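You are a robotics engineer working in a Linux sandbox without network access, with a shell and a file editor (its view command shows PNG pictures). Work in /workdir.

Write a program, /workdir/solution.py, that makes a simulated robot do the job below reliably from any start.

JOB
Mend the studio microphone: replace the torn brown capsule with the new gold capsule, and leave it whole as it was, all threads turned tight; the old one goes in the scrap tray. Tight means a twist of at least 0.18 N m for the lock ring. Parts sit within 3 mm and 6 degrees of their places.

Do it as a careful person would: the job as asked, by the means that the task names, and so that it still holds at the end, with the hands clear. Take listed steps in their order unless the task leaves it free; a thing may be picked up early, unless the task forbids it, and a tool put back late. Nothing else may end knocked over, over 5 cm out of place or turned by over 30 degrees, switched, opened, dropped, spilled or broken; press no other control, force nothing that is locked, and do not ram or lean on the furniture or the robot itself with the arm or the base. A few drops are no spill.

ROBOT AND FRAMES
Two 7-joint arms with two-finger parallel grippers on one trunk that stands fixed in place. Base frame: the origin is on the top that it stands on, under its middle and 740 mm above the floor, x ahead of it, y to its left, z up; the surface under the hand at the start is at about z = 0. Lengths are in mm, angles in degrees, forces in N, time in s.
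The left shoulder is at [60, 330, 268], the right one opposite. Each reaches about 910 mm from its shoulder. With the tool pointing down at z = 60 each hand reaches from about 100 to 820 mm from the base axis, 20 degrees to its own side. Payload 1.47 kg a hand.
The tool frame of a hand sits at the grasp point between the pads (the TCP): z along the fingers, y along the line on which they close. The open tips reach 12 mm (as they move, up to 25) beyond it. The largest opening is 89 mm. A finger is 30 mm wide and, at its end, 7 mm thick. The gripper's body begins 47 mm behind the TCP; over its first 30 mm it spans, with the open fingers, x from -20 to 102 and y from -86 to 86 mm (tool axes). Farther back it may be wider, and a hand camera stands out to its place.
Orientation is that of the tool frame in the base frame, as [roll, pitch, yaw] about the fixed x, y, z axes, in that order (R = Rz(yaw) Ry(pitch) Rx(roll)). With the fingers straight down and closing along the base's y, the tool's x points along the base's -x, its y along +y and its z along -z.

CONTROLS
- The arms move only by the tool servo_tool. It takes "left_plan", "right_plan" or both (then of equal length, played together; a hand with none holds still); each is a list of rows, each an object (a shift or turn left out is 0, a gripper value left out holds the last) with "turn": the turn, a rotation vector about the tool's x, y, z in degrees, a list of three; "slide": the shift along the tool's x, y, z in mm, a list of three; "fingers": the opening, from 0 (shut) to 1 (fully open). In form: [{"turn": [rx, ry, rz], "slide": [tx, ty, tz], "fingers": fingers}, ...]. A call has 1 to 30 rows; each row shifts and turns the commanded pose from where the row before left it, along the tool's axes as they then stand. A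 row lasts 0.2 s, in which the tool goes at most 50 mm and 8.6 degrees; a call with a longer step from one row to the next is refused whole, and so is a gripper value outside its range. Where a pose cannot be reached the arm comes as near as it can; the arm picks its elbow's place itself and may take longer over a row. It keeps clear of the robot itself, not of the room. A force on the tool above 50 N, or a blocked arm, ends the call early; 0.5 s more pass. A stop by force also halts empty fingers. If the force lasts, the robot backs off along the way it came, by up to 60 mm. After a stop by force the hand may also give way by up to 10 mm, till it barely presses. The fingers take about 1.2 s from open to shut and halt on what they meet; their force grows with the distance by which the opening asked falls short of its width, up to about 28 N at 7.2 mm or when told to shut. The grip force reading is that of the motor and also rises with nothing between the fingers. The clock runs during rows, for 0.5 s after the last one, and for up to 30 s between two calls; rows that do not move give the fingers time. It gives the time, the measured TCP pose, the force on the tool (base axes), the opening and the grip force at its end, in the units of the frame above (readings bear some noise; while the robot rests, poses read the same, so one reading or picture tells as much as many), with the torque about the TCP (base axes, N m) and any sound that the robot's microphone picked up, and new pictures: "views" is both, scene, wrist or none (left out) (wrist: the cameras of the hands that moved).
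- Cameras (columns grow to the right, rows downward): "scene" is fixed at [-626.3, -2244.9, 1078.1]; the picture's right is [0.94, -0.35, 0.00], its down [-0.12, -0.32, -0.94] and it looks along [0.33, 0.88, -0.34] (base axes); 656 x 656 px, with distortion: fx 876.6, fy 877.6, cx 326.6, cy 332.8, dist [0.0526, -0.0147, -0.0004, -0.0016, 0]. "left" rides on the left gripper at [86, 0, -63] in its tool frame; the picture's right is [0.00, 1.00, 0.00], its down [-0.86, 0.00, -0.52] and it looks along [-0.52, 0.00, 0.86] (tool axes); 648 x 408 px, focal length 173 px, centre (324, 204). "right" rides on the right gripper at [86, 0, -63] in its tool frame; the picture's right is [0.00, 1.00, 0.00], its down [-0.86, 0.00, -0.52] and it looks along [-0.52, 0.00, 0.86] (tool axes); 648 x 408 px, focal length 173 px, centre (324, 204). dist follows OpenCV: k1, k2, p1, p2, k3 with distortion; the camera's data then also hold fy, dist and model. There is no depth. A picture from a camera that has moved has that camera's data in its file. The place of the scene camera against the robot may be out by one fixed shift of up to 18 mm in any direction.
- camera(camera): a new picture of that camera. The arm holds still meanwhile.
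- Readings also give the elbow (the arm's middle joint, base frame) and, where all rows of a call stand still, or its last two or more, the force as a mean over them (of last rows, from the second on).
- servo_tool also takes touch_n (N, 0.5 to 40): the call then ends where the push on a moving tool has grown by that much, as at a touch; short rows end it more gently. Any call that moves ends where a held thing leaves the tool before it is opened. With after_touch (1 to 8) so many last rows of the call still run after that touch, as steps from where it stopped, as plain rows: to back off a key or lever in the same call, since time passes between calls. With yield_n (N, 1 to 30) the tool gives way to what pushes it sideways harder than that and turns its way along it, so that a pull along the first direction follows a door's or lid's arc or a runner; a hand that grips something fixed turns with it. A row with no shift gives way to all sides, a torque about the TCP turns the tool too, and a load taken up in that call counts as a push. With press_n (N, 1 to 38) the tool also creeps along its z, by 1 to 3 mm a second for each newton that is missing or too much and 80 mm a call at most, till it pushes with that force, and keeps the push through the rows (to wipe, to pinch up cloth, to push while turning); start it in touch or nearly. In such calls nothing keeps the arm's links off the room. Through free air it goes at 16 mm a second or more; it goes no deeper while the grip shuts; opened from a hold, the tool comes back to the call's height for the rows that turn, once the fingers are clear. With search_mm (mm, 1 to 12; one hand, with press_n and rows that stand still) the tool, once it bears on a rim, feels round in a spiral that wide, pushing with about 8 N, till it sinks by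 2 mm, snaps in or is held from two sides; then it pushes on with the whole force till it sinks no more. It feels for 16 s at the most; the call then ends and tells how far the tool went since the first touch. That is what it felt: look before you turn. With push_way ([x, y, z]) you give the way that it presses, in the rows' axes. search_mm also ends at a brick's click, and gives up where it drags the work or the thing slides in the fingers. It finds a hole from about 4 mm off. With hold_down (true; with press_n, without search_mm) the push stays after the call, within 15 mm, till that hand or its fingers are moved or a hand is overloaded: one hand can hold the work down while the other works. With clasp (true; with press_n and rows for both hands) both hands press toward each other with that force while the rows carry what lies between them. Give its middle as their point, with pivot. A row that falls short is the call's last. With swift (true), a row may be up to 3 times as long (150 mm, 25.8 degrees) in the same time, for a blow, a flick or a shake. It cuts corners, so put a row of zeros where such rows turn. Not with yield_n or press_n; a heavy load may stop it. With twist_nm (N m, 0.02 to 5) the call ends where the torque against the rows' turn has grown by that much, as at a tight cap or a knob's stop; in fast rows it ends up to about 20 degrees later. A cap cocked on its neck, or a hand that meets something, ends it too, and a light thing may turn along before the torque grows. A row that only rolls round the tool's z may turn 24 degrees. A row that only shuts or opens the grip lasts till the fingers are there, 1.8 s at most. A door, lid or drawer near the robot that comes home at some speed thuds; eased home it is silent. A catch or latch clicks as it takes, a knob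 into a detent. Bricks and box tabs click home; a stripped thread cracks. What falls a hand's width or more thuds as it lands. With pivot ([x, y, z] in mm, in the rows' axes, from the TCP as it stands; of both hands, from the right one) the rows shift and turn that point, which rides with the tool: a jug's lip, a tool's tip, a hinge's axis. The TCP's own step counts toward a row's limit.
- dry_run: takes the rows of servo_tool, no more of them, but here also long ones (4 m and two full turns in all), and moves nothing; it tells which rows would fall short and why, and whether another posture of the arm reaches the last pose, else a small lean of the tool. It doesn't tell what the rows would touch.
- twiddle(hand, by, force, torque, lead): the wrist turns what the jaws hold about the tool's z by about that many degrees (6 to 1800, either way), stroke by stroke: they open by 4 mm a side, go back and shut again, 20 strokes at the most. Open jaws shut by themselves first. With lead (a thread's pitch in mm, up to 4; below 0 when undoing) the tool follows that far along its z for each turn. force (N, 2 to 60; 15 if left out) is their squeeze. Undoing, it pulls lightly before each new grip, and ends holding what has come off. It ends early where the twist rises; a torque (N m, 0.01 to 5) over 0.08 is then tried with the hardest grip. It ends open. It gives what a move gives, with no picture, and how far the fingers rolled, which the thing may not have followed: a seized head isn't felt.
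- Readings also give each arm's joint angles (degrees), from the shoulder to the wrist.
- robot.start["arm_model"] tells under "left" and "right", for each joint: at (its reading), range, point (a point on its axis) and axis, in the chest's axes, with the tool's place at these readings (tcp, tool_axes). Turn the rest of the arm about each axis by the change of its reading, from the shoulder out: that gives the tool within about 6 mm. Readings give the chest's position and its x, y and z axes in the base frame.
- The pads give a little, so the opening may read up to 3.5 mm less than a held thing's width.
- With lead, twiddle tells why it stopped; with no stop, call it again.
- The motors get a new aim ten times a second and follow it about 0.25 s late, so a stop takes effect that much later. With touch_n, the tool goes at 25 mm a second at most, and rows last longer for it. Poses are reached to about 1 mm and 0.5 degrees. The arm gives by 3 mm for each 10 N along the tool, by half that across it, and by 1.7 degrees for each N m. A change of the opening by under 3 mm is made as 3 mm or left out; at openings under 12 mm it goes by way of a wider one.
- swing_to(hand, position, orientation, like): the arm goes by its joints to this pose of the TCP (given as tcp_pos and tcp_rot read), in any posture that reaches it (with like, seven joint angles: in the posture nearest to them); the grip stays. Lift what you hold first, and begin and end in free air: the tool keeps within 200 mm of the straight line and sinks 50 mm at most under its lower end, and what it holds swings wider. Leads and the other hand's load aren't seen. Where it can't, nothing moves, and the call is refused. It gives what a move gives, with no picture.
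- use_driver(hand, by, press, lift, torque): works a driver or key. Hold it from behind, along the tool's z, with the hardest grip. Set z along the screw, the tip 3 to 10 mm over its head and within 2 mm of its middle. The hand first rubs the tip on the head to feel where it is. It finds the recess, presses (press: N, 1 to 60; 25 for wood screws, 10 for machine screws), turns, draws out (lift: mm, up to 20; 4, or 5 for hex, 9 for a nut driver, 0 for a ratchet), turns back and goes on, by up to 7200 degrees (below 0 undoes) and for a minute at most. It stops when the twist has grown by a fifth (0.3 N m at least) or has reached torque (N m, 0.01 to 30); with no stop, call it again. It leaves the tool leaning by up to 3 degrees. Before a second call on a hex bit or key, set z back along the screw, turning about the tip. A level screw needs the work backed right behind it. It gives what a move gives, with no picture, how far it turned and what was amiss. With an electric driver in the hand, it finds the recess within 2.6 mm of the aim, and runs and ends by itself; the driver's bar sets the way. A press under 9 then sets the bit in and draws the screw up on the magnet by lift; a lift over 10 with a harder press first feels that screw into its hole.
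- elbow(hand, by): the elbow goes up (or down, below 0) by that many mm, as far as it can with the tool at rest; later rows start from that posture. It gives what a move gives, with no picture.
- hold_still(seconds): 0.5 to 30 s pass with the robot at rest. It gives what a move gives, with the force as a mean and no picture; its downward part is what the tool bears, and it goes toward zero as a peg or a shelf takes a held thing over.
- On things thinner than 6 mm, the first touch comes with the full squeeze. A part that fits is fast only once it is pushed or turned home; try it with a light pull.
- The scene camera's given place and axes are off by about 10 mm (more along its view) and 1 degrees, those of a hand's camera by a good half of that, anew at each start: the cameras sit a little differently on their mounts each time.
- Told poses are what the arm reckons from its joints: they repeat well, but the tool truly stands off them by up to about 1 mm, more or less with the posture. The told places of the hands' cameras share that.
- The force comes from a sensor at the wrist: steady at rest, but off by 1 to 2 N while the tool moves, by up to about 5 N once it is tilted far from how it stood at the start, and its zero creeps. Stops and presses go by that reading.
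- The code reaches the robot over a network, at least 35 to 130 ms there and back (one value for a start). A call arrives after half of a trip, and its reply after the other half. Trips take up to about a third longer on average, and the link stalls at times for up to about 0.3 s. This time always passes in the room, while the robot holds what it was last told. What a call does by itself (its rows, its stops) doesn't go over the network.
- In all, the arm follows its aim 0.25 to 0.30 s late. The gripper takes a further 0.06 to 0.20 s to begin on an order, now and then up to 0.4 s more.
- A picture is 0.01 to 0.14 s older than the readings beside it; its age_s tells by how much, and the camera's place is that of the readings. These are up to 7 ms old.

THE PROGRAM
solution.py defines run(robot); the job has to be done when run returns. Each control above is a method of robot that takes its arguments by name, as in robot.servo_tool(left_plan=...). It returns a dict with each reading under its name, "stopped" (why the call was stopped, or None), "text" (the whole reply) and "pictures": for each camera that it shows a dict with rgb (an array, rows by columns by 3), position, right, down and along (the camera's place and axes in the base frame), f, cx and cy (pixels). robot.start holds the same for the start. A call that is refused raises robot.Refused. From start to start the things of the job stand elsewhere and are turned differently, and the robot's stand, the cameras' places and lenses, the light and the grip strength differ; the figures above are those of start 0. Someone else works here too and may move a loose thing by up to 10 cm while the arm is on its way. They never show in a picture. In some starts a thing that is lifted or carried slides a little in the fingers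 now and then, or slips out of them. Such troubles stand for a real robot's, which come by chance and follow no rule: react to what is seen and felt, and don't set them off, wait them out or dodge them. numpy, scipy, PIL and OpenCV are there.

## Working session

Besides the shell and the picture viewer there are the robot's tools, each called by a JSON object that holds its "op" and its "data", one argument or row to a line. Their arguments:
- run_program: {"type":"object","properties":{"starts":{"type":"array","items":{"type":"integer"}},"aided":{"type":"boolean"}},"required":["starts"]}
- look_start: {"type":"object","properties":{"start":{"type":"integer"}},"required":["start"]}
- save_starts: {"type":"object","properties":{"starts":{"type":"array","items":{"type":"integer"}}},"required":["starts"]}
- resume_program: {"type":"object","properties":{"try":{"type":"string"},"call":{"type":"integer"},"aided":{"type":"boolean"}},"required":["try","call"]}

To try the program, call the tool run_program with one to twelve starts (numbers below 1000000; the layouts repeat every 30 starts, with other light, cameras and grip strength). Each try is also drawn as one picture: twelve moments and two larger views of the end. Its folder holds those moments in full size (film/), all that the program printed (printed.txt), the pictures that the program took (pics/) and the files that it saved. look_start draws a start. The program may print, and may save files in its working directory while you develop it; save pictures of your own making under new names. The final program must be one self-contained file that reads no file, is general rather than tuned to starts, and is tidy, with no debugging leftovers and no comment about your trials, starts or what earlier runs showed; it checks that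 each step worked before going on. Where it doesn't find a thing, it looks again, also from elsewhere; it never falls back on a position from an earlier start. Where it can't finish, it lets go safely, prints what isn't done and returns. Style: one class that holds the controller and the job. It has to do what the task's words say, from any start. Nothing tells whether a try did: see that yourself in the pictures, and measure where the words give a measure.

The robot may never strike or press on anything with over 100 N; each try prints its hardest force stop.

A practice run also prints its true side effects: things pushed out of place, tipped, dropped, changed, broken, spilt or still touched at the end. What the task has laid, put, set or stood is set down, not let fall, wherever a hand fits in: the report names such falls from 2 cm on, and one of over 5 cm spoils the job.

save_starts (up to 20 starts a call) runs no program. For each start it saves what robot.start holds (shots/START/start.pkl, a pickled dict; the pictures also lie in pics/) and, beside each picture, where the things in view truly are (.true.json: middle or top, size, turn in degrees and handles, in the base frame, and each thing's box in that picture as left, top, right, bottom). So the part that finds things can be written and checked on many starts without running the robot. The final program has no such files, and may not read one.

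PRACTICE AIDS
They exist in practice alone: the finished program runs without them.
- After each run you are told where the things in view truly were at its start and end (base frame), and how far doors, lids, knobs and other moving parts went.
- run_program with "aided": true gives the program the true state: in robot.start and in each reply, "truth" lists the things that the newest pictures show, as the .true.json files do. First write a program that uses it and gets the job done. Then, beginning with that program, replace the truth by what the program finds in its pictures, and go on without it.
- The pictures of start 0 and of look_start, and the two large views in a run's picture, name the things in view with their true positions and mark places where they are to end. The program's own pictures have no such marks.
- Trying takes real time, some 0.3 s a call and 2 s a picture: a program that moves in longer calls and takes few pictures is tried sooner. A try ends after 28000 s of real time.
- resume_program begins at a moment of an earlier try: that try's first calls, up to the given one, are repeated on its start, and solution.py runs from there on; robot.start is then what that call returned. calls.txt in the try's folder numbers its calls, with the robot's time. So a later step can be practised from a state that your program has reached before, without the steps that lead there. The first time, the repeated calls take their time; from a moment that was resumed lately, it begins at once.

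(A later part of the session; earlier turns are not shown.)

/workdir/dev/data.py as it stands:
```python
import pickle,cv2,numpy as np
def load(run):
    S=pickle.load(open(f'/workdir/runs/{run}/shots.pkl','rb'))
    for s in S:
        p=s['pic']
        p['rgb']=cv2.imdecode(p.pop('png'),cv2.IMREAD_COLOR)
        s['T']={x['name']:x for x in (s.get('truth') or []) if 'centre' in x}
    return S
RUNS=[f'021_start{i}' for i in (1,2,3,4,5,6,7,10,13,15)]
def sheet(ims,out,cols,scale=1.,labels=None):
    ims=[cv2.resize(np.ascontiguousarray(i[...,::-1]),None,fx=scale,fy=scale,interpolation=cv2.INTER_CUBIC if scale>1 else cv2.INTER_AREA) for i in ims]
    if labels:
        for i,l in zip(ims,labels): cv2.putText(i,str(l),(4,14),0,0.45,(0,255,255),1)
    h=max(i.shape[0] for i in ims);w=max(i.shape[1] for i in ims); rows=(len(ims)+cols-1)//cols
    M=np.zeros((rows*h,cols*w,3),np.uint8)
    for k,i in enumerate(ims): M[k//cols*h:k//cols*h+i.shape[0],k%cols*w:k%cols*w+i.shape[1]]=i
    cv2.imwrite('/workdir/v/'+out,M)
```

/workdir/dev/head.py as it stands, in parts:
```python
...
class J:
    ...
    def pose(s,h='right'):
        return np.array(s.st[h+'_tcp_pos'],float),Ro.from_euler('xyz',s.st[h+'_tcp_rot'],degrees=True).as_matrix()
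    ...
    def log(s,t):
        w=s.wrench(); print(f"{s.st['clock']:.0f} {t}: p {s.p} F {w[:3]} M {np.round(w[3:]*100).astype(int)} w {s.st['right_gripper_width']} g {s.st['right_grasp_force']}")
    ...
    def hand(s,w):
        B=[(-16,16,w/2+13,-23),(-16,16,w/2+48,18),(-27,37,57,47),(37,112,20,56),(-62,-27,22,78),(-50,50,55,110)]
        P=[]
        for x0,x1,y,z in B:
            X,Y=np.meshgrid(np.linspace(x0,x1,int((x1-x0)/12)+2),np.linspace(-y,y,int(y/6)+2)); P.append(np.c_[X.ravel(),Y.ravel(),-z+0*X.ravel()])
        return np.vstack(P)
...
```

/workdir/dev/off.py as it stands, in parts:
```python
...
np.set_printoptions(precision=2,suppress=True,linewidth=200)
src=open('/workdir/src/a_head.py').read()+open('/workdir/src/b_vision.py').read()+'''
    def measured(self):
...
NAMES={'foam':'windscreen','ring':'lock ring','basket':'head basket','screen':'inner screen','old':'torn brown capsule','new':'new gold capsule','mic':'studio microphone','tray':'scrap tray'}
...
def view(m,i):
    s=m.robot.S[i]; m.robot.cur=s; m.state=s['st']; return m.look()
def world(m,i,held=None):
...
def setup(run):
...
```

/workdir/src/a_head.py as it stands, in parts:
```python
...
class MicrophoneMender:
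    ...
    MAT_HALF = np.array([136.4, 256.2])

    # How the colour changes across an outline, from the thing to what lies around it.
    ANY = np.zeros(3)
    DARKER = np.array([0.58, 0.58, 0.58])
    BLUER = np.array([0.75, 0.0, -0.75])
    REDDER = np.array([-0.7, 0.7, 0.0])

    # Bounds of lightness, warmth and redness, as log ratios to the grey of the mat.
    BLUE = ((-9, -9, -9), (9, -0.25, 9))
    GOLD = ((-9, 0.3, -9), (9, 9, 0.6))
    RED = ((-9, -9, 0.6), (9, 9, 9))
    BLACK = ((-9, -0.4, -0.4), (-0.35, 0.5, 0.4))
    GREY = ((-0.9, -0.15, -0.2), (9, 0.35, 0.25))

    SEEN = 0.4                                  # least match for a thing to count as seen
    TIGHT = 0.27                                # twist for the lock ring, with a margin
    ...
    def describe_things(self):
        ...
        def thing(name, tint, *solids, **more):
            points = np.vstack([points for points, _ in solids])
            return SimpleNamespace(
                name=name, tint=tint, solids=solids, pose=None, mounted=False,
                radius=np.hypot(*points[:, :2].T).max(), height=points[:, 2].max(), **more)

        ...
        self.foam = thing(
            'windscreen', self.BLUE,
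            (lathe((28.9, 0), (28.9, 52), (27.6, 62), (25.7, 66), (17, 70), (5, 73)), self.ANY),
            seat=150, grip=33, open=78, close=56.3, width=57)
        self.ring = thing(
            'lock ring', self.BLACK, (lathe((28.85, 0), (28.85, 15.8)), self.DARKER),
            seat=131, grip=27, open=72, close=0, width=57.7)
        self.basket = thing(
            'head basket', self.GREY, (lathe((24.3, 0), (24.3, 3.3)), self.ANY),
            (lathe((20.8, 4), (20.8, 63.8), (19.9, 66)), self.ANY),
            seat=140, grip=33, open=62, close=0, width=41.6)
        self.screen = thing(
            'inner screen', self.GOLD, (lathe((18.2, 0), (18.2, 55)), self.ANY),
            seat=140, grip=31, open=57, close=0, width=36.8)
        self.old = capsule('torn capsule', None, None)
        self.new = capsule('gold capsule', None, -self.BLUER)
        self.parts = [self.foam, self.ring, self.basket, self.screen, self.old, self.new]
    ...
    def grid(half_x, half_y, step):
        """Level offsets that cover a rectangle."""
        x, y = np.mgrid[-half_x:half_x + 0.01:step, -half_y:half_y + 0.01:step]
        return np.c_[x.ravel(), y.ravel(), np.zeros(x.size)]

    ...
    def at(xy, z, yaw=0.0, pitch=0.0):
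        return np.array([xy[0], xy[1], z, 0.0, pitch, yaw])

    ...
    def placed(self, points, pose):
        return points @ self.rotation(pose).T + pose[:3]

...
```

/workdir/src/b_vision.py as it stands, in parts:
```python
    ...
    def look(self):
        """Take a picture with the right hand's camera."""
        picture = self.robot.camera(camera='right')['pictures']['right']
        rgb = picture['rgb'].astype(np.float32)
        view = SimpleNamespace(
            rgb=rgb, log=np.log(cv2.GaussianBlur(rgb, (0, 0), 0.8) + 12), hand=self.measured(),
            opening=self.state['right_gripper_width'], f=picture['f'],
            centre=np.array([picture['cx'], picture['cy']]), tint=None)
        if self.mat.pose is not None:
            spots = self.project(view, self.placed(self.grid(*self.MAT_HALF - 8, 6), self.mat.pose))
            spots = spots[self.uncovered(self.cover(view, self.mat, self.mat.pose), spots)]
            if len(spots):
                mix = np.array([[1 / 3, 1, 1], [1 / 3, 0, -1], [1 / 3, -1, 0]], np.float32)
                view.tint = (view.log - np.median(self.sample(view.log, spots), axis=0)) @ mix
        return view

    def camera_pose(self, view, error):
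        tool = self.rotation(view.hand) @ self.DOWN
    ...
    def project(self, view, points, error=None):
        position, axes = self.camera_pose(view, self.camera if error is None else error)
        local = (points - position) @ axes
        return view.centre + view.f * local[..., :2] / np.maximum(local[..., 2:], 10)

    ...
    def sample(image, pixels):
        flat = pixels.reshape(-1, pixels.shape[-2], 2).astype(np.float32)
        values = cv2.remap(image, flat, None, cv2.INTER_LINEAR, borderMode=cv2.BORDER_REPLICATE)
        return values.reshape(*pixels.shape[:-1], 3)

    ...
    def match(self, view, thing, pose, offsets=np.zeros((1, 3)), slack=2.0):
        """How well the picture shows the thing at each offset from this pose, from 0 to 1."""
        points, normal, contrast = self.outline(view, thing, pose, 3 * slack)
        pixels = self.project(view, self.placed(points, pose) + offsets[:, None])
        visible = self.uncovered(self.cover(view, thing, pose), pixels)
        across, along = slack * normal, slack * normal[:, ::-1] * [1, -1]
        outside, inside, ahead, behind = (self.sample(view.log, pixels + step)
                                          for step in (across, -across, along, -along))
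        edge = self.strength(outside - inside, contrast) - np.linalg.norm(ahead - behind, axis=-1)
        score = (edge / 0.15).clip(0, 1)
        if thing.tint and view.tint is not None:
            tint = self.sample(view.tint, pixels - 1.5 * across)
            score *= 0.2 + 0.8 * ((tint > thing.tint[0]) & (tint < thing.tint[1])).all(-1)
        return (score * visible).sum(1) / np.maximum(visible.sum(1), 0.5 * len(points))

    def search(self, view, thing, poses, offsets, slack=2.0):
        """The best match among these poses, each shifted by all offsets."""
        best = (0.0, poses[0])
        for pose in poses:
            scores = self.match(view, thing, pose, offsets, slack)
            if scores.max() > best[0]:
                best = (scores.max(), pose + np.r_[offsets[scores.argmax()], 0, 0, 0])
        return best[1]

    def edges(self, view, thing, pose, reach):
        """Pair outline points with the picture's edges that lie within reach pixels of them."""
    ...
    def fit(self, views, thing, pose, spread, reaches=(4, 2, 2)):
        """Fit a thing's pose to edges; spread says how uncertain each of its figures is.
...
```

```bash
cd /workdir/dev && cat > t1.py <<'E'
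from off import *
from collections import defaultdict
R=defaultdict(list)
for run in RUNS:
    m=setup(run); S=m.robot.S
    for i,s in enumerate(S):
        if s['cam']!='right' or s['tag'].split()[0] not in('hover','tight','tray'): continue
        T=world(m,i)
        if m.old.pose is not None and m.old.pose[2]<100: m.old.pose=None
        m.holders[0].pose=m.at(m.M+m.off+[20,130],12); m.holders[1].pose=m.at(m.M+m.off+[75,200],12)
        v=view(m,i)
        for k in ('foam','ring','basket','screen','mic','tray'):
            th=getattr(m,k); tp=th.pose
            if tp is None or tp[2]>100: continue
            own=s['tag'].endswith(NAMES[k]) or (k=='mic' and v.hand[2]>230)
            high=v.hand[2]>230
            if not own and not high: continue
            t=time.time(); q=m.match(v,th,tp)[0]
            p=m.fit([v],th,m.search(v,th,[tp],m.grid(13.5,13.5,3)),[4,4,0,0,0,0]); q=m.match(v,th,p)[0]
            false=0
            if own or i%5==0:
                old=th.pose; th.pose=None
                for c in m.grid(120,120,30):
                    off=m.grid(13.5,13.5,3); sc=m.match(v,th,tp+np.r_[c,0,0,0],off)
                    sc[np.linalg.norm(off+c,axis=1)<th.radius*1.0]=0; false=max(false,sc.max())
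                th.pose=old
            R[k,'own' if own else 'high'].append([*(p-tp)[:2],q,false,time.time()-t])
for k,a in sorted(R.items()):
    a=np.array(a); ok=a[:,2]>.4; print(k,len(a),'seen',ok.sum(),'err mean',a[ok,:2].mean(0),'sd',a[ok,:2].std(0),'max',abs(a[ok,:2]).max(0),'q',np.percentile(a[:,2],[0,10,50]),'false',np.percentile(a[a[:,3]>0,3],[50,90,100]),'t %.2f'%a[:,4].max())
E
python3 t1.py
```

```text
('basket', 'high') 20 seen 20 err mean [-4.96 -3.23] sd [1.17 3.94] max [ 7.34 13.07] q [0.55 0.61 0.67] false [0.73 0.8  0.84] t 0.29
('basket', 'own') 11 seen 11 err mean [-0.03  0.54] sd [0.28 0.64] max [0.54 1.82] q [0.68 0.72 0.81] false [0.63 0.74 0.74] t 0.32
('foam', 'high') 40 seen 40 err mean [0.38 0.78] sd [0.37 1.01] max [1.33 2.97] q [0.52 0.59 0.64] false [0.18 0.19 0.23] t 0.27
('foam', 'own') 10 seen 6 err mean [-0.94  0.73] sd [2.53 0.75] max [6.46 1.79] q [0.32 0.33 0.44] false [0.36 0.44 0.46] t 0.25
('mic', 'own') 50 seen 50 err mean [-0.1   0.03] sd [0.33 0.34] max [0.95 0.66] q [0.9  0.95 1.  ] false [0.33 0.48 0.58] t 0.21
('ring', 'high') 30 seen 30 err mean [ 0.16 -0.55] sd [0.41 1.65] max [1.28 9.33] q [0.89 1.   1.  ] false [0.57 0.71 0.76] t 0.27
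('ring', 'own') 10 seen 10 err mean [0.2  0.09] sd [0.33 0.42] max [0.73 0.9 ] q [1. 1. 1.] false [0.6  0.68 0.78] t 0.21
('screen', 'high') 10 seen 10 err mean [0.41 0.78] sd [0.45 0.31] max [1.32 1.07] q [0.72 0.78 0.96] false [0.61 0.66 0.66] t 0.27
('screen', 'own') 10 seen 10 err mean [0.15 0.72] sd [0.43 0.49] max [0.72 1.59] q [0.92 0.95 0.98] false [0.42 0.54 0.6 ] t 0.21
('tray', 'high') 50 seen 50 err mean [-0.57  0.83] sd [1.07 0.38] max [2.42 1.57] q [0.73 0.82 0.86] false [0.3  0.37 0.39] t 0.32
```

```bash
cd /workdir/dev && cat > t2.py <<'E'
from off import *
ims=[]
for run in RUNS[:8:2]:
    m=setup(run); S=m.robot.S
    for tag,k in (('hover head basket',-1),('hover windscreen',-1)):
        i=[i for i,s in enumerate(S) if s['tag']==tag][k]; world(m,i); v=view(m,i)
        L=np.log(v.rgb.mean(2)+12); L=cv2.GaussianBlur(L,(0,0),.6); hp=abs(L-cv2.GaussianBlur(L,(0,0),2)); tex=cv2.medianBlur((hp*3000).clip(0,255).astype(np.uint8),5)
        c=np.s_[90:290,200:450]
        ims+=[v.rgb.astype(np.uint8)[c],np.dstack([tex]*3)[c] if 'basket' in tag else np.dstack([(v.tint[...,1]*200+128).clip(0,255).astype(np.uint8)]*3)[c]]
sheet(ims,'s.png',4,1.6)
E
python3 t2.py
```

```text
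(no output)
```

View /workdir/v/s.png

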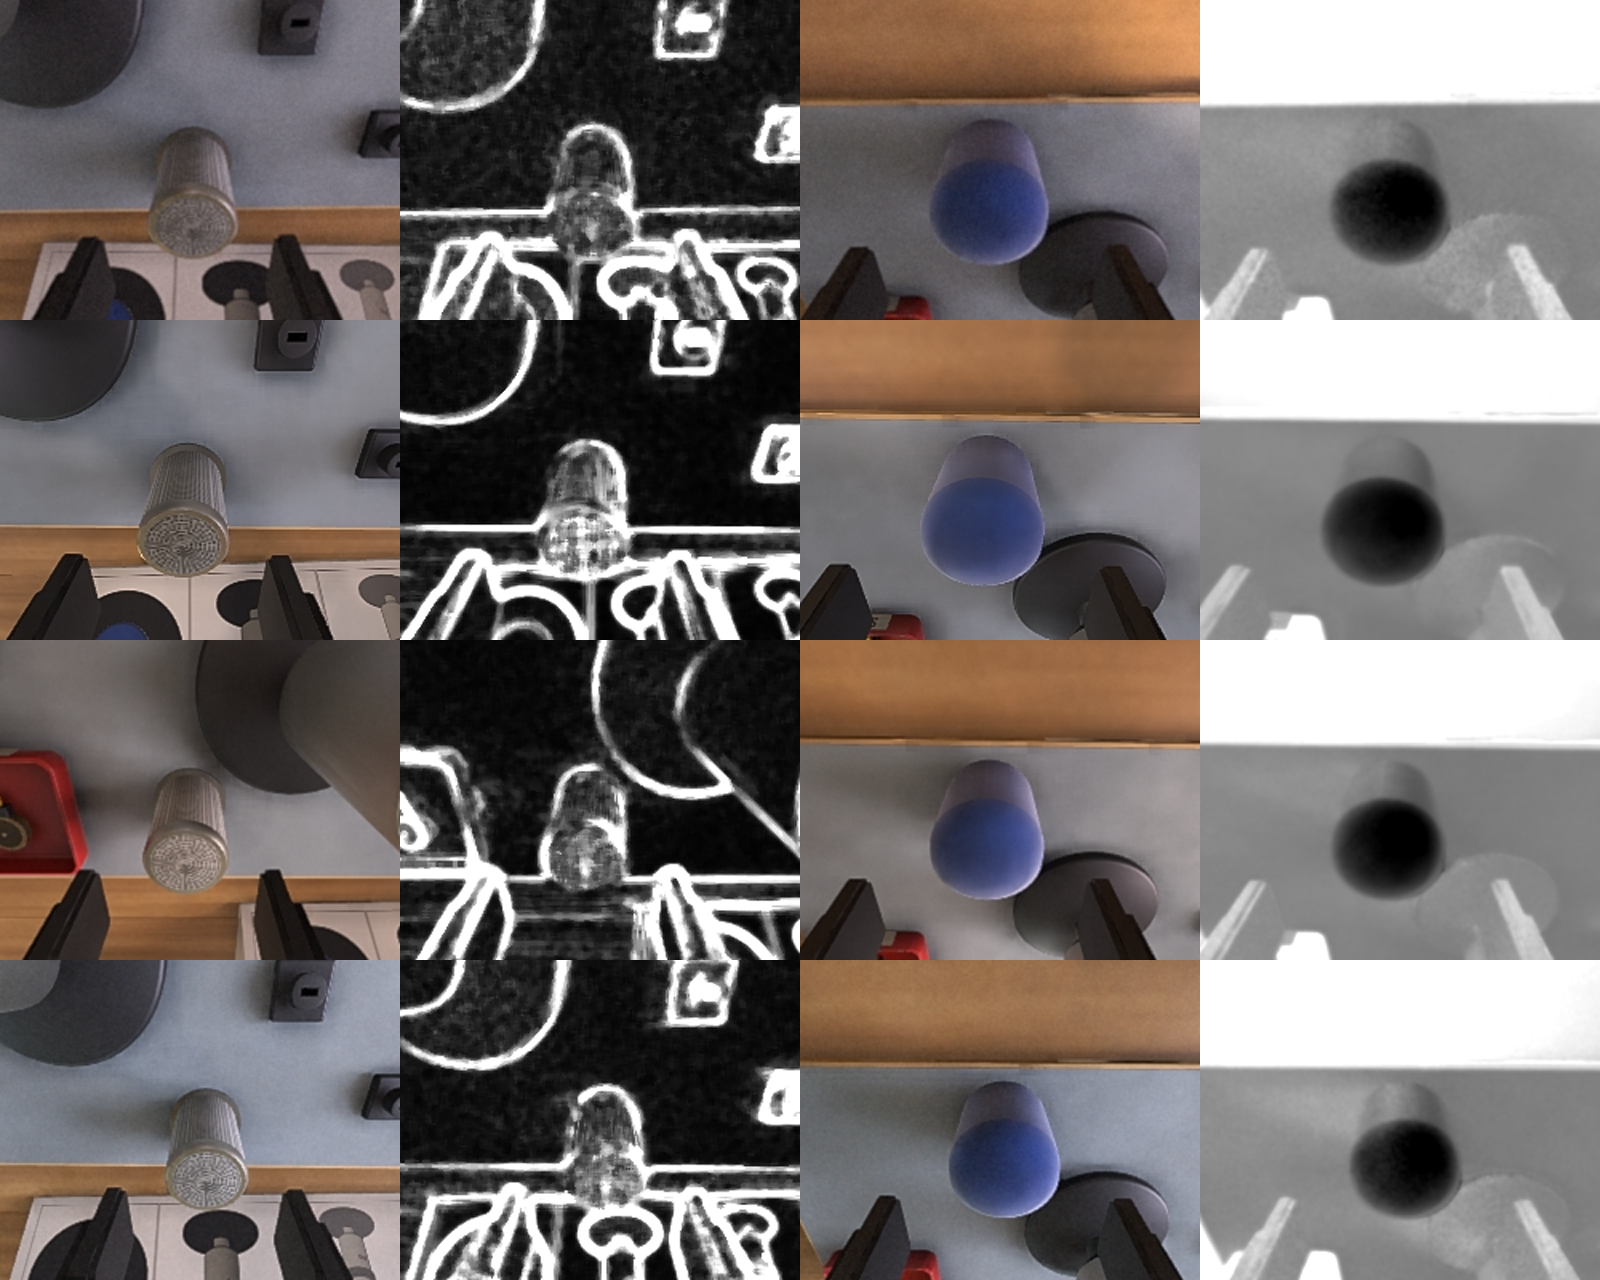

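```bash
cd /workdir && python3 - <<'E'
import re
p='src/a_head.py'; s=open(p).read()
a=s.index("    # Bounds of lightness"); b=s.index("    SEEN =")
s=s[:a]+'''    # Bounds of lightness, warmth and redness (log ratios to the mat's grey) and of texture.
    BLUE = ((-9, -9, -9, 0), (9, -0.25, 9, 9))
    GOLD = ((-9, 0.3, -9, 0), (9, 9, 0.6, 9))
    RED = ((-9, -9, 0.6, 0), (9, 9, 9, 9))
    BLACK = ((-9, -0.4, -0.4, 0), (-0.3, 0.5, 0.4, 9))
    MESH = ((-0.9, -0.1, -0.2, 0.006), (9, 0.4, 0.25, 9))

'''+s[b:]
s=s.replace('self.GREY','self.MESH'); open(p,'w').write(s)
p='src/b_vision.py'; s=open(p).read()
a=s.index("                mix = np.array"); b=s.index("        return view")
s=s[:a]+'''                mix = np.array([[1 / 3, 1, 1], [1 / 3, 0, -1], [1 / 3, -1, 0]], np.float32)
                tint = (view.log - np.median(self.sample(view.log, spots), axis=0)) @ mix
                grain = np.abs(tint[..., 0] - cv2.GaussianBlur(tint[..., 0], (0, 0), 2))
                view.tint = np.dstack([tint, cv2.medianBlur(grain, 5)])
'''+s[b:]
s=s.replace("values.reshape(*pixels.shape[:-1], 3)","values.reshape(*pixels.shape[:-1], -1)")
a=s.index("        score = (edge / 0.15)"); b=s.index("    def search(")
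s=s[:a]+'''        weight = visible / np.maximum(visible.sum(1, keepdims=True), 0.6 * len(points))
        score = ((edge / 0.12).clip(0, 1) * weight).sum(1)
        if thing.tint and view.tint is not None:
            middle = pixels.mean(1, keepdims=True)
            tints = np.array([self.sample(view.tint, middle + share * (pixels - middle))
                              for share in (0.5, 0.8)])
            fitting = ((tints > thing.tint[0]) & (tints < thing.tint[1])).all(-1).mean(0)
            score *= ((fitting * weight).sum(1) / 0.5).clip(0, 1)
        return score

'''+s[b:]
open(p,'w').write(s)
E
cd dev; sed -i 's/sc\[np.linalg.norm(off+c,axis=1)<th.radius\*1.0\]=0;/sc[np.linalg.norm(off+c,axis=1)<th.radius*1.0]=0; sc[(abs(off+c+tp[:3]-m.mat.pose[:3])[:,:2]>m.MAT_HALF).any(1)]=0;/' t1.py; python3 t1.py
```

```text
('basket', 'high') 20 seen 20 err mean [-4.19 -2.89] sd [3.37 4.64] max [ 8.44 11.23] q [0.62 0.63 0.69] false [0.66 0.73 0.74] t 0.36
('basket', 'own') 11 seen 11 err mean [-0.03  0.53] sd [0.28 0.63] max [0.54 1.83] q [0.74 0.75 0.86] false [0.53 0.6  0.65] t 0.42
('foam', 'high') 40 seen 40 err mean [0.36 0.6 ] sd [0.42 0.83] max [1.33 2.62] q [0.94 0.97 1.  ] false [0.3  0.35 0.43] t 0.30
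('foam', 'own') 10 seen 10 err mean [0.08 0.58] sd [0.48 0.54] max [1.23 1.58] q [0.88 0.89 0.92] false [0.47 0.51 0.55] t 0.32
('mic', 'own') 50 seen 50 err mean [-0.32  0.02] sd [1.04 0.33] max [6.08 0.66] q [0.97 0.99 1.  ] false [0.4  0.59 0.66] t 0.27
('ring', 'high') 30 seen 30 err mean [ 0.14 -0.8 ] sd [0.46 2.09] max [1.56 9.01] q [0.9 1.  1. ] false [0.58 0.63 0.68] t 0.32
('ring', 'own') 10 seen 10 err mean [0.21 0.1 ] sd [0.32 0.43] max [0.73 0.95] q [1. 1. 1.] false [0.6  0.63 0.69] t 0.26
('screen', 'high') 10 seen 10 err mean [0.4  0.74] sd [0.45 0.28] max [1.26 1.01] q [0.96 0.97 1.  ] false [0.7  0.8  0.83] t 0.34
('screen', 'own') 10 seen 10 err mean [0.16 0.71] sd [0.43 0.48] max [0.72 1.59] q [0.92 0.95 0.98] false [0.57 0.65 0.75] t 0.26
('tray', 'high') 50 seen 50 err mean [-0.6   0.82] sd [1.1  0.37] max [3.33 1.42] q [0.77 0.84 0.87] false [0.16 0.19 0.21] t 0.38
```

```bash
cd /workdir && sed -i 's|score = ((edge / 0.12).clip(0, 1) \* weight).sum(1)|score = (np.tanh(edge.clip(0) / 0.15) * weight).sum(1)|' src/b_vision.py && cd dev && python3 t1.py && cat > t3.py <<'E'
from off import *
from collections import defaultdict
R=defaultdict(list); ims=defaultdict(list)
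def draw(m,v,th,pose):
    im=cv2.resize(v.rgb.astype(np.uint8),None,fx=2,fy=2,interpolation=cv2.INTER_CUBIC)
    P,q,n=m.edges(v,th,pose,2); px=m.project(v,m.placed(P,pose))
    for a,b in zip(px,q): cv2.circle(im,tuple(np.round((a+.5)*2-.5).astype(int)),1,(0,255,0) if np.linalg.norm(a-b)<.7 else (255,0,0),-1)
    return im[340:700,448:848]
for run in RUNS:
    m=setup(run); S=m.robot.S
    for i,s in enumerate(S):
        w=s['tag'].split(); k=[k for k,n in NAMES.items() if ' '.join(w[1:])==n]
        if s['tag']=='off': k=['foam']
        elif s['tag']=='pulled': k=['old']
        elif not k or w[0] not in('lifted','carried','over'): continue
        k=k[0]; T=world(m,i,k); v=view(m,i); th=m.held; t=time.time(); hand=v.hand.copy()
        tr=np.array(T[NAMES[k]]['centre'])+np.r_[m.off,0]-hand[:3]; v.hand=np.zeros(6)
        offs=m.grid(8,15,2)[:,[0,2,1]]
        p=m.search(v,th,[m.at([0,0],-th.grip-10,0,l) for l in (0,-5,5,-10,10)],offs)
        p=m.fit([v],th,p,[2,.3,2,2 if k in('old','new') else 0,3,0]); q=m.match(v,th,p)[0]
        mid=m.middle(th,p); e=mid-tr
        R[k,w[0]].append([*e,p[3],p[4],T[NAMES[k]]['tilt'],q,time.time()-t])
        if run in RUNS[:2] : ims[k].append(draw(m,v,th,p))
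        if abs(e[[0,2]]).max()>2.5: print(run,i,s['tag'],e,p,T[NAMES[k]]['tilt'],q)
for k,a in sorted(R.items()):
    a=np.array(a); print(k,len(a),'err',a[:,:3].mean(0),'sd',a[:,:3].std(0),'lean',a[:,3:5].mean(0),a[:,3:5].std(0),'tilt',a[:,5].max(),'q',a[:,6].min().round(2),np.median(a[:,6]).round(2),'t %.2f'%a[:,7].max())
sheet([i for k in ims for i in (ims[k]*2)[:4]],'s.png',4,1)
E
python3 t3.py
```

```text
('basket', 'high') 20 seen 20 err mean [-4.44 -3.66] sd [1.66 3.59] max [ 6.52 11.34] q [0.52 0.58 0.64] false [0.58 0.63 0.67] t 0.34
('basket', 'own') 11 seen 11 err mean [-0.04  0.54] sd [0.28 0.63] max [0.56 1.83] q [0.69 0.71 0.8 ] false [0.44 0.52 0.52] t 0.40
('foam', 'high') 40 seen 40 err mean [0.37 0.69] sd [0.38 0.83] max [1.33 2.68] q [0.84 0.87 0.93] false [0.24 0.28 0.33] t 0.30
('foam', 'own') 10 seen 10 err mean [0.08 0.59] sd [0.47 0.56] max [1.22 1.64] q [0.78 0.82 0.85] false [0.39 0.41 0.45] t 0.31
('mic', 'own') 50 seen 50 err mean [-0.1   0.04] sd [0.33 0.33] max [0.95 0.65] q [0.95 0.97 0.99] false [0.35 0.52 0.6 ] t 0.27
('ring', 'high') 30 seen 30 err mean [ 0.2  -0.24] sd [0.32 0.27] max [1.06 0.71] q [0.88 0.99 1.  ] false [0.46 0.52 0.57] t 0.29
('ring', 'own') 10 seen 10 err mean [0.2  0.09] sd [0.33 0.44] max [0.77 0.94] q [1. 1. 1.] false [0.48 0.58 0.61] t 0.25
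('screen', 'high') 10 seen 10 err mean [0.41 0.75] sd [0.45 0.28] max [1.27 1.01] q [0.88 0.94 0.96] false [0.59 0.65 0.67] t 0.32
('screen', 'own') 10 seen 10 err mean [0.15 0.73] sd [0.43 0.49] max [0.72 1.59] q [0.89 0.92 0.96] false [0.48 0.59 0.67] t 0.27
('tray', 'high') 50 seen 50 err mean [-0.6   0.82] sd [1.09 0.37] max [3.51 1.41] q [0.73 0.79 0.84] false [0.13 0.16 0.2 ] t 0.36
021_start1 10 lifted windscreen [ 1.51  1.16 -3.79] [  4.25  -0.3  -37.66   0.    -2.41   0.  ] 0 0.9370914697868168
021_start1 11 off [ 2.18  0.84 -3.53] [  5.05  -0.22 -40.21   0.    -2.15   0.  ] 1 0.9596484238967355
021_start1 13 carried windscreen [  6.14   1.53 -10.03] [  8.11  -0.23 -47.63   0.     1.     0.  ] 1 0.8440100489152683
021_start1 22 lifted head basket [ -0.17   1.27 -10.94] [  0.81  -0.09 -43.84   0.    -0.31   0.  ] 0 0.9167218161765289
021_start1 28 carried inner screen [ 8.54  0.95 -9.22] [  4.35  -0.5  -38.37   0.     9.2    0.  ] 0 0.9841361193635927
021_start1 46 lifted inner screen [ 1.93  1.35 -5.14] [  5.38  -0.7  -34.61   0.    -2.81   0.  ] 0 0.7840623141872054
021_start1 47 over inner screen [ 11.56   0.83 -12.96] [  8.25  -0.53 -42.17   0.     9.66   0.  ] 0 0.9282943248083926
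021_start1 53 lifted head basket [0.9  1.95 2.61] [  1.66  -0.01 -29.69   0.     0.41   0.  ] 0 0.8743952376950497
021_start1 54 over head basket [ 7.08  1.41 -7.26] [  3.54  -0.25 -39.61   0.     8.26   0.  ] 0 0.8974210471986378
021_start1 68 lifted windscreen [  7.26   1.   -11.6 ] [  8.87  -0.45 -45.18   0.    -2.22   0.  ] 0 0.870606737048901
021_start1 69 over windscreen [  6.76   1.43 -10.74] [  9.06  -0.32 -44.6    0.    -2.66   0.  ] 0 0.8925805658985341
021_start2 13 carried windscreen [ 7.05  0.55 -9.25] [  7.21   0.25 -46.54   0.    -1.27   0.  ] 1 0.8276107515967317
021_start2 23 carried head basket [10.18  0.02 -6.82] [  1.74   0.02 -38.56   0.    13.82   0.  ] 0 0.8451043150115651
021_start2 27 lifted inner screen [ 3.52 -0.43 -2.35] [ -0.07  -0.03 -32.18   0.     6.33   0.  ] 0 0.833340639373027
021_start2 28 carried inner screen [1.87 0.1  2.6 ] [ -4.14   0.3  -27.2    0.     9.75   0.  ] 0 0.8264147043808148
021_start2 32 pulled [ 9.71  0.71 -6.62] [  5.32   0.05 -42.34   0.13  11.04   0.  ] 4 0.735972976953086
021_start2 39 over new gold capsule [ 2.66 -0.51 -1.79] [  1.38   0.08 -35.91  -1.07   0.87   0.  ] 4 0.8540727937789959
021_start2 46 lifted inner screen [-3.65 -0.3   6.01] [ -4.23  -0.3  -23.99   0.    -0.79   0.  ] 0 0.8367308351256912
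021_start2 47 over inner screen [ 4.85 -0.18 -3.58] [  1.7   -0.28 -32.86   0.     5.4    0.  ] 0 0.8170270359874494
021_start2 53 lifted head basket [ 9.97 -0.58 -7.46] [  2.33   0.02 -39.87   0.    12.57   0.  ] 0 0.8077756564203885
021_start2 61 over lock ring [ 1.43 -0.33 -3.34] [ -0.     0.17 -28.38   0.     7.09   0.  ] 0 0.6739733776802512
021_start2 68 lifted windscreen [ 6.04  0.31 -7.96] [  5.61   0.51 -41.16   0.    -0.04   0.  ] 0 0.8398823619815486
021_start2 69 over windscreen [ 6.11  0.09 -7.86] [  5.8    0.48 -41.26   0.    -0.39   0.  ] 0 0.8489031047928267
021_start3 10 lifted windscreen [ 0.95  0.25 -3.01] [  2.06  -0.12 -37.4    0.    -1.46   0.  ] 0 0.906954699541446
021_start3 13 carried windscreen [  5.39   0.09 -12.71] [  7.58  -0.48 -51.26   0.    -3.01   0.  ] 0 0.8340913079808872
021_start3 22 lifted head basket [  7.92  -0.23 -10.08] [  2.67  -0.4  -41.74   0.    10.34   0.  ] 0 0.8866811154048495
021_start3 23 carried head basket [  9.91   0.24 -10.29] [  4.38  -0.43 -43.76   0.     9.24   0.  ] 0 0.8030718938307635
021_start3 28 carried inner screen [ 4.63  0.14 -5.21] [  1.99  -0.23 -35.89   0.     5.45   0.  ] 0 0.9361379345840963
021_start3 32 pulled [ 2.81  0.09 -0.94] [  5.13   0.01 -36.31   0.24  -7.03   0.  ] 4 0.7274547897184953
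021_start3 46 lifted inner screen [ 3.8  -0.61 -4.71] [  2.3   -0.18 -35.39   0.     5.38   0.  ] 0 0.8986632382746922
021_start3 53 lifted head basket [ 2.65 -0.44 -7.64] [ -3.76  -0.32 -39.04   0.    11.87   0.  ] 0 0.8210043469857907
021_start3 54 over head basket [  9.02  -0.79 -10.43] [  3.4   -0.46 -42.21   0.    10.11   0.  ] 0 0.8609118314818432
021_start3 68 lifted windscreen [  5.99  -0.89 -11.01] [  6.52  -0.66 -45.01   0.    -1.18   0.  ] 0 0.823013026759225
021_start3 69 over windscreen [  5.94  -0.6  -11.24] [  6.25  -0.68 -44.93   0.    -0.69   0.  ] 0 0.8932581899889527
021_start4 13 carried windscreen [ 5.2  -0.56 -8.55] [  5.43   0.02 -45.15   0.     0.19   0.  ] 0 0.9427514037094779
021_start4 22 lifted head basket [-0.31  0.27 -9.65] [ -0.41   0.46 -43.85   0.     0.43   0.  ] 0 0.938981971216154
021_start4 23 carried head basket [ 3.1   0.33 -5.14] [  4.49  -0.28 -39.83   0.    -1.28   0.  ] 0 0.92665985803368
021_start4 27 lifted inner screen [ 10.15   0.56 -11.75] [  6.69   0.55 -42.24   0.     7.12   0.  ] 0 0.8546781067317989
021_start4 28 carried inner screen [ 5.81 -0.14 -5.36] [  2.78  -0.35 -35.98   0.     4.34   0.  ] 0 0.902029289560134
021_start4 32 pulled [ 9.12 -0.48 -5.91] [  5.1    0.06 -40.62   0.93   8.15   0.  ] 4 0.7198742697826884
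021_start4 46 lifted inner screen [ 10.35   0.29 -10.25] [  5.95   0.28 -40.24   0.     9.95   0.  ] 0 0.9675937132556883
021_start4 47 over inner screen [ 11.02   0.01 -12.99] [  8.45   0.4  -42.22   0.     6.3    0.  ] 0 0.8480463002354075
021_start4 53 lifted head basket [ 13.09  -0.05 -15.61] [  8.18   0.14 -48.64   0.     8.63   0.  ] 0 0.8855822265390461
021_start4 54 over head basket [ 2.93 -0.66 -3.24] [  1.98  -0.07 -36.52   0.     1.91   0.  ] 0 0.8865062201545503
021_start4 61 over lock ring [ 3.48  0.61 -5.62] [  2.91   0.3  -32.2    0.     3.72   0.  ] 0 0.7074491658147376
021_start4 68 lifted windscreen [  7.66  -0.62 -10.92] [  6.96   0.26 -44.62   0.    -0.71   0.  ] 0 0.8530624207763725
021_start4 69 over windscreen [  8.17   0.49 -12.34] [  7.75   0.38 -45.03   0.    -1.3    0.  ] 0 0.9254609664956177
021_start5 13 carried windscreen [ 6.2  -0.09 -5.65] [  5.25   0.33 -45.     0.     2.96   0.  ] 1 0.8716557739506299
021_start5 18 carried lock ring [ 3.72  0.2  -6.19] [  3.1    0.42 -33.57   0.     4.1    0.  ] 0 0.6942464152960307
021_start5 27 lifted inner screen [ 6.34 -0.58 -7.42] [  0.5   -0.36 -36.42   0.    12.99   0.  ] 0 0.7825801077258148
021_start5 28 carried inner screen [ 3.34  0.18 -3.67] [  2.74  -0.   -34.57   0.     0.09   0.  ] 0 0.8120877088499321
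021_start5 38 lifted new gold capsule [ 2.66 -0.08 -3.09] [  2.05   0.21 -37.27  -1.41   3.32   0.  ] 0 0.8102910841333341
021_start5 46 lifted inner screen [ 8.33 -1.07 -9.3 ] [  4.07  -0.35 -38.67   0.    10.06   0.  ] 0 0.8684786204031094
021_start5 47 over inner screen [ 6.93 -1.67 -7.56] [  1.57  -0.45 -36.47   0.    12.83   0.  ] 0 0.8684713664608831
021_start5 54 lifted head basket [ 3.39 -0.36 -6.54] [  4.46  -0.04 -38.44   0.    -0.05   0.  ] 0 0.8512834538363734
021_start5 55 over head basket [ 3.57 -1.23 -6.38] [  5.08  -0.12 -38.88   0.    -0.46   0.  ] 0 0.8717656126486701
021_start5 61 lifted lock ring [  6.87   0.01 -10.47] [  6.68  -0.07 -36.67   0.    -0.44   0.  ] 0 0.6748310244998877
021_start5 62 over lock ring [ 4.52  0.1  -6.9 ] [  3.49   0.31 -33.28   0.     3.49   0.  ] 0 0.6921431676544096
021_start5 69 lifted windscreen [  6.3    0.11 -10.39] [  6.41   0.33 -43.69   0.     0.52   0.  ] 0 0.8019811294263381
021_start5 70 over windscreen [  6.    -0.25 -10.61] [  7.57   0.27 -44.39   0.    -1.92   0.  ] 0 0.8991023441587104
021_start6 13 carried windscreen [  7.98   0.27 -11.3 ] [  8.59   0.06 -46.88   0.    -1.66   0.  ] 0 0.8848257470152973
021_start6 22 lifted head basket [ 10.69   0.31 -11.8 ] [  2.7   -0.2  -43.65   0.    13.03   0.  ] 0 0.9437557734424364
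021_start6 28 carried inner screen [ 8.09  0.35 -6.61] [  0.99  -0.06 -36.59   0.    13.13   0.  ] 0 0.8395507759879302
021_start6 32 pulled [ 4.15  1.04 -1.  ] [  6.08  -0.03 -36.77  -0.15  -6.87   0.  ] 5 0.6730493058816837
021_start6 47 over inner screen [ 7.37 -0.16 -6.7 ] [  1.85   0.03 -37.17   0.    12.34   0.  ] 0 0.7683353756388668
021_start6 53 lifted head basket [ 1.48  0.8  -4.57] [  4.38   0.59 -37.73   0.    -5.13   0.  ] 1 0.8067370104337294
021_start6 61 over lock ring [ 3.4   0.07 -5.94] [  1.98   0.06 -31.5    0.     5.61   0.  ] 0 0.6854850657010767
021_start6 68 lifted windscreen [ 5.69 -0.84 -6.75] [  3.28  -0.35 -39.3    0.     2.91   0.  ] 0 0.8546706830395528
021_start6 69 over windscreen [ 6.8   0.14 -9.15] [  6.28  -0.07 -42.15   0.    -0.52   0.  ] 0 0.8754333532658217
021_start7 13 carried windscreen [ 7.59  0.41 -4.83] [  4.86   0.14 -43.41   0.     1.91   0.  ] 1 0.7509510550256282
021_start7 22 lifted head basket [-1.34  0.2  -8.27] [ -2.86   0.43 -41.24   0.     2.42   0.  ] 0 0.9146066672721401
021_start7 27 lifted inner screen [ 10.04   0.25 -21.87] [  4.97   0.27 -52.05   0.    11.21   0.  ] 0 0.7956740032512053
021_start7 32 pulled [ 2.75  0.23 -2.44] [ -0.95  -0.17 -38.6   -0.59   7.14   0.  ] 4 0.7218830496066473
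021_start7 53 lifted head basket [ 0.64  0.56 -3.14] [  1.37   0.39 -35.79   0.    -2.87   0.  ] 0 0.8892888563637242
021_start7 68 lifted windscreen [ 4.8  -0.36 -6.15] [  2.59   0.17 -39.53   0.     1.7    0.  ] 0 0.8745119624186881
021_start7 69 over windscreen [ 5.25  0.02 -7.84] [  4.6    0.25 -41.04   0.    -0.44   0.  ] 0 0.8760880829584979
021_start10 10 lifted windscreen [ 1.2   0.26 -3.16] [  3.91   0.51 -37.21   0.    -3.05   0.  ] 0 0.9290179412004409
021_start10 13 carried windscreen [ 7.81  0.67 -7.03] [  5.29   0.12 -46.92   0.     7.54   0.  ] 2 0.8521567390464861
021_start10 22 lifted head basket [ 0.32 -0.22 -8.49] [  0.64   0.53 -41.17   0.     1.82   0.  ] 0 0.9348469852722404
021_start10 23 carried head basket [  9.1    0.09 -10.68] [  8.51   0.14 -43.24   0.     2.69   0.  ] 0 0.960993724017964
021_start10 27 lifted inner screen [ 2.94 -0.56 -0.91] [ -0.58  -0.01 -30.84   0.     9.41   0.  ] 0 0.8315378252100604
021_start10 28 carried inner screen [ 4.88  0.15 -5.95] [  5.45  -0.1  -35.55   0.     0.64   0.  ] 0 0.8507146093992041
021_start10 46 lifted inner screen [ 4.03 -0.76 -2.48] [  2.08  -0.11 -32.84   0.     5.87   0.  ] 0 0.7927189132839714
021_start10 47 over inner screen [ 5.1  -0.02 -5.99] [  6.17  -0.17 -35.99   0.    -0.41   0.  ] 0 0.8882592383818321
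021_start10 53 lifted head basket [ 7.05 -0.34 -8.56] [  6.21   0.21 -41.07   0.     4.37   0.  ] 0 0.8540469810795107
021_start10 54 over head basket [ 4.86 -0.32 -4.47] [  3.65  -0.27 -37.04   0.     5.01   0.  ] 0 0.8966936693435568
021_start10 61 over lock ring [ 6.55 -0.15 -9.14] [  7.05   0.2  -34.83   0.     1.2    0.  ] 0 0.6789658778441797
021_start10 68 lifted windscreen [ 7.35  0.25 -9.92] [  8.7    0.5  -43.82   0.    -0.28   0.  ] 0 0.8434052733223515
021_start10 69 over windscreen [  7.24   0.09 -10.16] [  8.95   0.44 -43.96   0.    -0.37   0.  ] 0 0.8883488391685174
021_start13 10 lifted windscreen [-1.52 -0.18 -6.31] [  6.15  -0.15 -39.01   0.   -10.38   0.  ] 0 0.8386904527528863
021_start13 11 off [ 0.41  0.74 -7.07] [  6.83   0.78 -39.91   0.    -8.07   0.  ] 0 0.9725042785019732
021_start13 13 carried windscreen [ 2.16  0.19 -4.25] [  4.64   0.02 -39.04   0.    -0.76   0.  ] 0 0.7445876734480297
021_start13 18 carried lock ring [  8.02  -0.13 -10.04] [  8.51   0.11 -36.24   0.    -0.69   0.  ] 0 0.6873193706744151
021_start13 22 lifted head basket [  7.08  -0.24 -10.07] [  7.89  -0.21 -41.97   0.     0.85   0.  ] 0 0.8772674374244191
021_start13 23 carried head basket [ 7.67 -0.24 -8.38] [  7.64  -0.2  -41.17   0.     1.27   0.  ] 0 0.9262252449499888
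021_start13 27 lifted inner screen [ 4.84  0.37 -8.13] [  7.74   0.5  -37.97   0.    -3.97   0.  ] 0 0.9128382378854615
021_start13 32 pulled [ 6.4   1.   -3.97] [  5.26  -0.02 -39.38  -1.19   5.67   0.  ] 4 0.8112044315133531
021_start13 38 lifted new gold capsule [ 2.59  0.65 -1.66] [  2.35   0.17 -36.36  -1.89   1.97   0.  ] 0 0.8237480136892691
021_start13 46 lifted inner screen [ 6.73 -0.03 -8.48] [  6.93   0.01 -39.16   0.     2.08   0.  ] 0 0.8923906132786819
021_start13 47 over inner screen [-1.16 -0.33  3.  ] [ -3.31  -0.09 -27.1    0.     7.     0.  ] 0 0.8964256896466971
021_start13 53 lifted head basket [ 5.52 -0.11 -6.45] [  8.17   0.03 -39.01   0.    -2.69   0.  ] 0 0.8508879799182624
021_start13 54 over head basket [ 7.88 -0.55 -9.55] [  8.41  -0.42 -42.94   0.     1.34   0.  ] 0 0.886025711612239
021_start13 60 lifted lock ring [ 7.61  0.34 -9.81] [  8.53   0.18 -36.81   0.    -0.9    0.  ] 0 0.7007583659456822
021_start13 61 over lock ring [  8.05  -0.08 -10.23] [  8.58   0.06 -36.83   0.    -0.98   0.  ] 0 0.6898866304037111
021_start13 68 lifted windscreen [ 2.51 -0.39 -3.65] [  3.51   0.05 -37.45   0.    -0.17   0.  ] 0 0.8018650292182055
021_start13 69 over windscreen [ 3.56  0.22 -4.22] [  4.33   0.25 -38.11   0.    -0.74   0.  ] 0 0.7161478010275629
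021_start15 13 carried windscreen [  8.21   0.04 -18.11] [  9.05  -0.49 -54.07   0.    -2.65   0.  ] 0 0.821053203069928
021_start15 23 carried head basket [ 2.74  1.09 -0.64] [ -2.67  -0.14 -33.1    0.     9.35   0.  ] 0 0.8610546945115461
021_start15 38 lifted new gold capsule [ 5.67  1.3  -2.8 ] [  8.02   0.   -37.77   0.61  -8.78   0.  ] 0 0.7865155854376769
021_start15 39 over new gold capsule [ 5.96  1.08 -3.86] [  8.13  -0.04 -38.42   0.55  -6.95   0.  ] 0 0.8136201362870373
021_start15 68 lifted windscreen [ 5.04  0.17 -4.36] [  1.21  -0.16 -37.71   0.     5.16   0.  ] 0 0.823294907895333
021_start15 69 over windscreen [ 6.78  0.98 -4.29] [  4.34  -0.25 -38.06   0.     2.18   0.  ] 0 0.8280562419312166
('basket', 'carried') 10 err [ 4.57  0.37 -4.62] sd [3.95 0.58 3.97] lean [0.   3.31] [0.   5.24] tilt 0.0 q 0.8 0.89 t 0.03
('basket', 'lifted') 20 err [ 3.52  0.19 -6.31] sd [4.23 0.61 4.8 ] lean [0.   3.31] [0.   5.62] tilt 1.0 q 0.75 0.88 t 0.04
('basket', 'over') 10 err [ 3.61 -0.12 -4.68] sd [3.31 0.74 3.37] lean [0.   2.31] [0.   3.91] tilt 1.0 q 0.86 0.89 t 0.04
('foam', 'carried') 10 err [ 6.37  0.31 -9.17] sd [1.74 0.52 3.98] lean [0.   0.42] [0.   2.99] tilt 2.0 q 0.74 0.84 t 0.03
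('foam', 'lifted') 20 err [ 3.    0.19 -5.2 ] sd [3.11 0.59 3.87] lean [ 0.   -1.05] [0.   2.87] tilt 1.0 q 0.8 0.87 t 0.03
('foam', 'off') 10 err [ 0.35  0.54 -1.76] sd [0.87 0.31 2.09] lean [ 0.   -2.28] [0.   2.03] tilt 2.0 q 0.91 0.97 t 0.03
('foam', 'over') 10 err [ 6.26  0.26 -8.84] sd [1.18 0.56 2.66] lean [ 0.   -0.69] [0.  1.2] tilt 0.0 q 0.72 0.88 t 0.03
('new', 'lifted') 10 err [ 1.89  0.5  -1.42] sd [1.5  0.58 0.83] lean [-0.59  0.61] [0.69 3.21] tilt 1.0 q 0.79 0.82 t 0.03
('new', 'over') 10 err [ 2.    0.47 -1.46] sd [1.51 0.63 0.86] lean [-0.61  0.39] [0.75 2.47] tilt 4.0 q 0.81 0.9 t 0.03
('old', 'pulled') 10 err [ 4.06  0.59 -2.14] sd [3.13 0.87 2.56] lean [-0.26  1.04] [0.64 7.01] tilt 6.0 q 0.66 0.72 t 0.02
('ring', 'carried') 10 err [ 1.83  0.47 -1.71] sd [2.3  0.53 3.34] lean [0.   0.36] [0.  1.3] tilt 0.0 q 0.69 0.86 t 0.02
('ring', 'lifted') 10 err [ 1.95  0.36 -2.43] sd [2.69 0.68 3.88] lean [ 0.   -0.33] [0.   0.31] tilt 0.0 q 0.67 0.86 t 0.03
('ring', 'over') 10 err [ 2.96  0.35 -4.56] sd [2.63 0.52 3.35] lean [0.   2.42] [0.   2.97] tilt 0.0 q 0.67 0.69 t 0.02
('screen', 'carried') 10 err [ 3.46  0.28 -2.91] sd [3.39 0.44 4.05] lean [0.   4.82] [0.   4.37] tilt 0.0 q 0.81 0.85 t 0.02
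('screen', 'lifted') 20 err [ 3.15  0.07 -4.19] sd [4.28 0.66 6.14] lean [0.   3.49] [0.   5.17] tilt 1.0 q 0.73 0.83 t 0.03
('screen', 'over') 10 err [ 4.21  0.05 -4.51] sd [4.85 0.71 5.43] lean [0.   5.23] [0.   5.05] tilt 0.0 q 0.77 0.86 t 0.03
```

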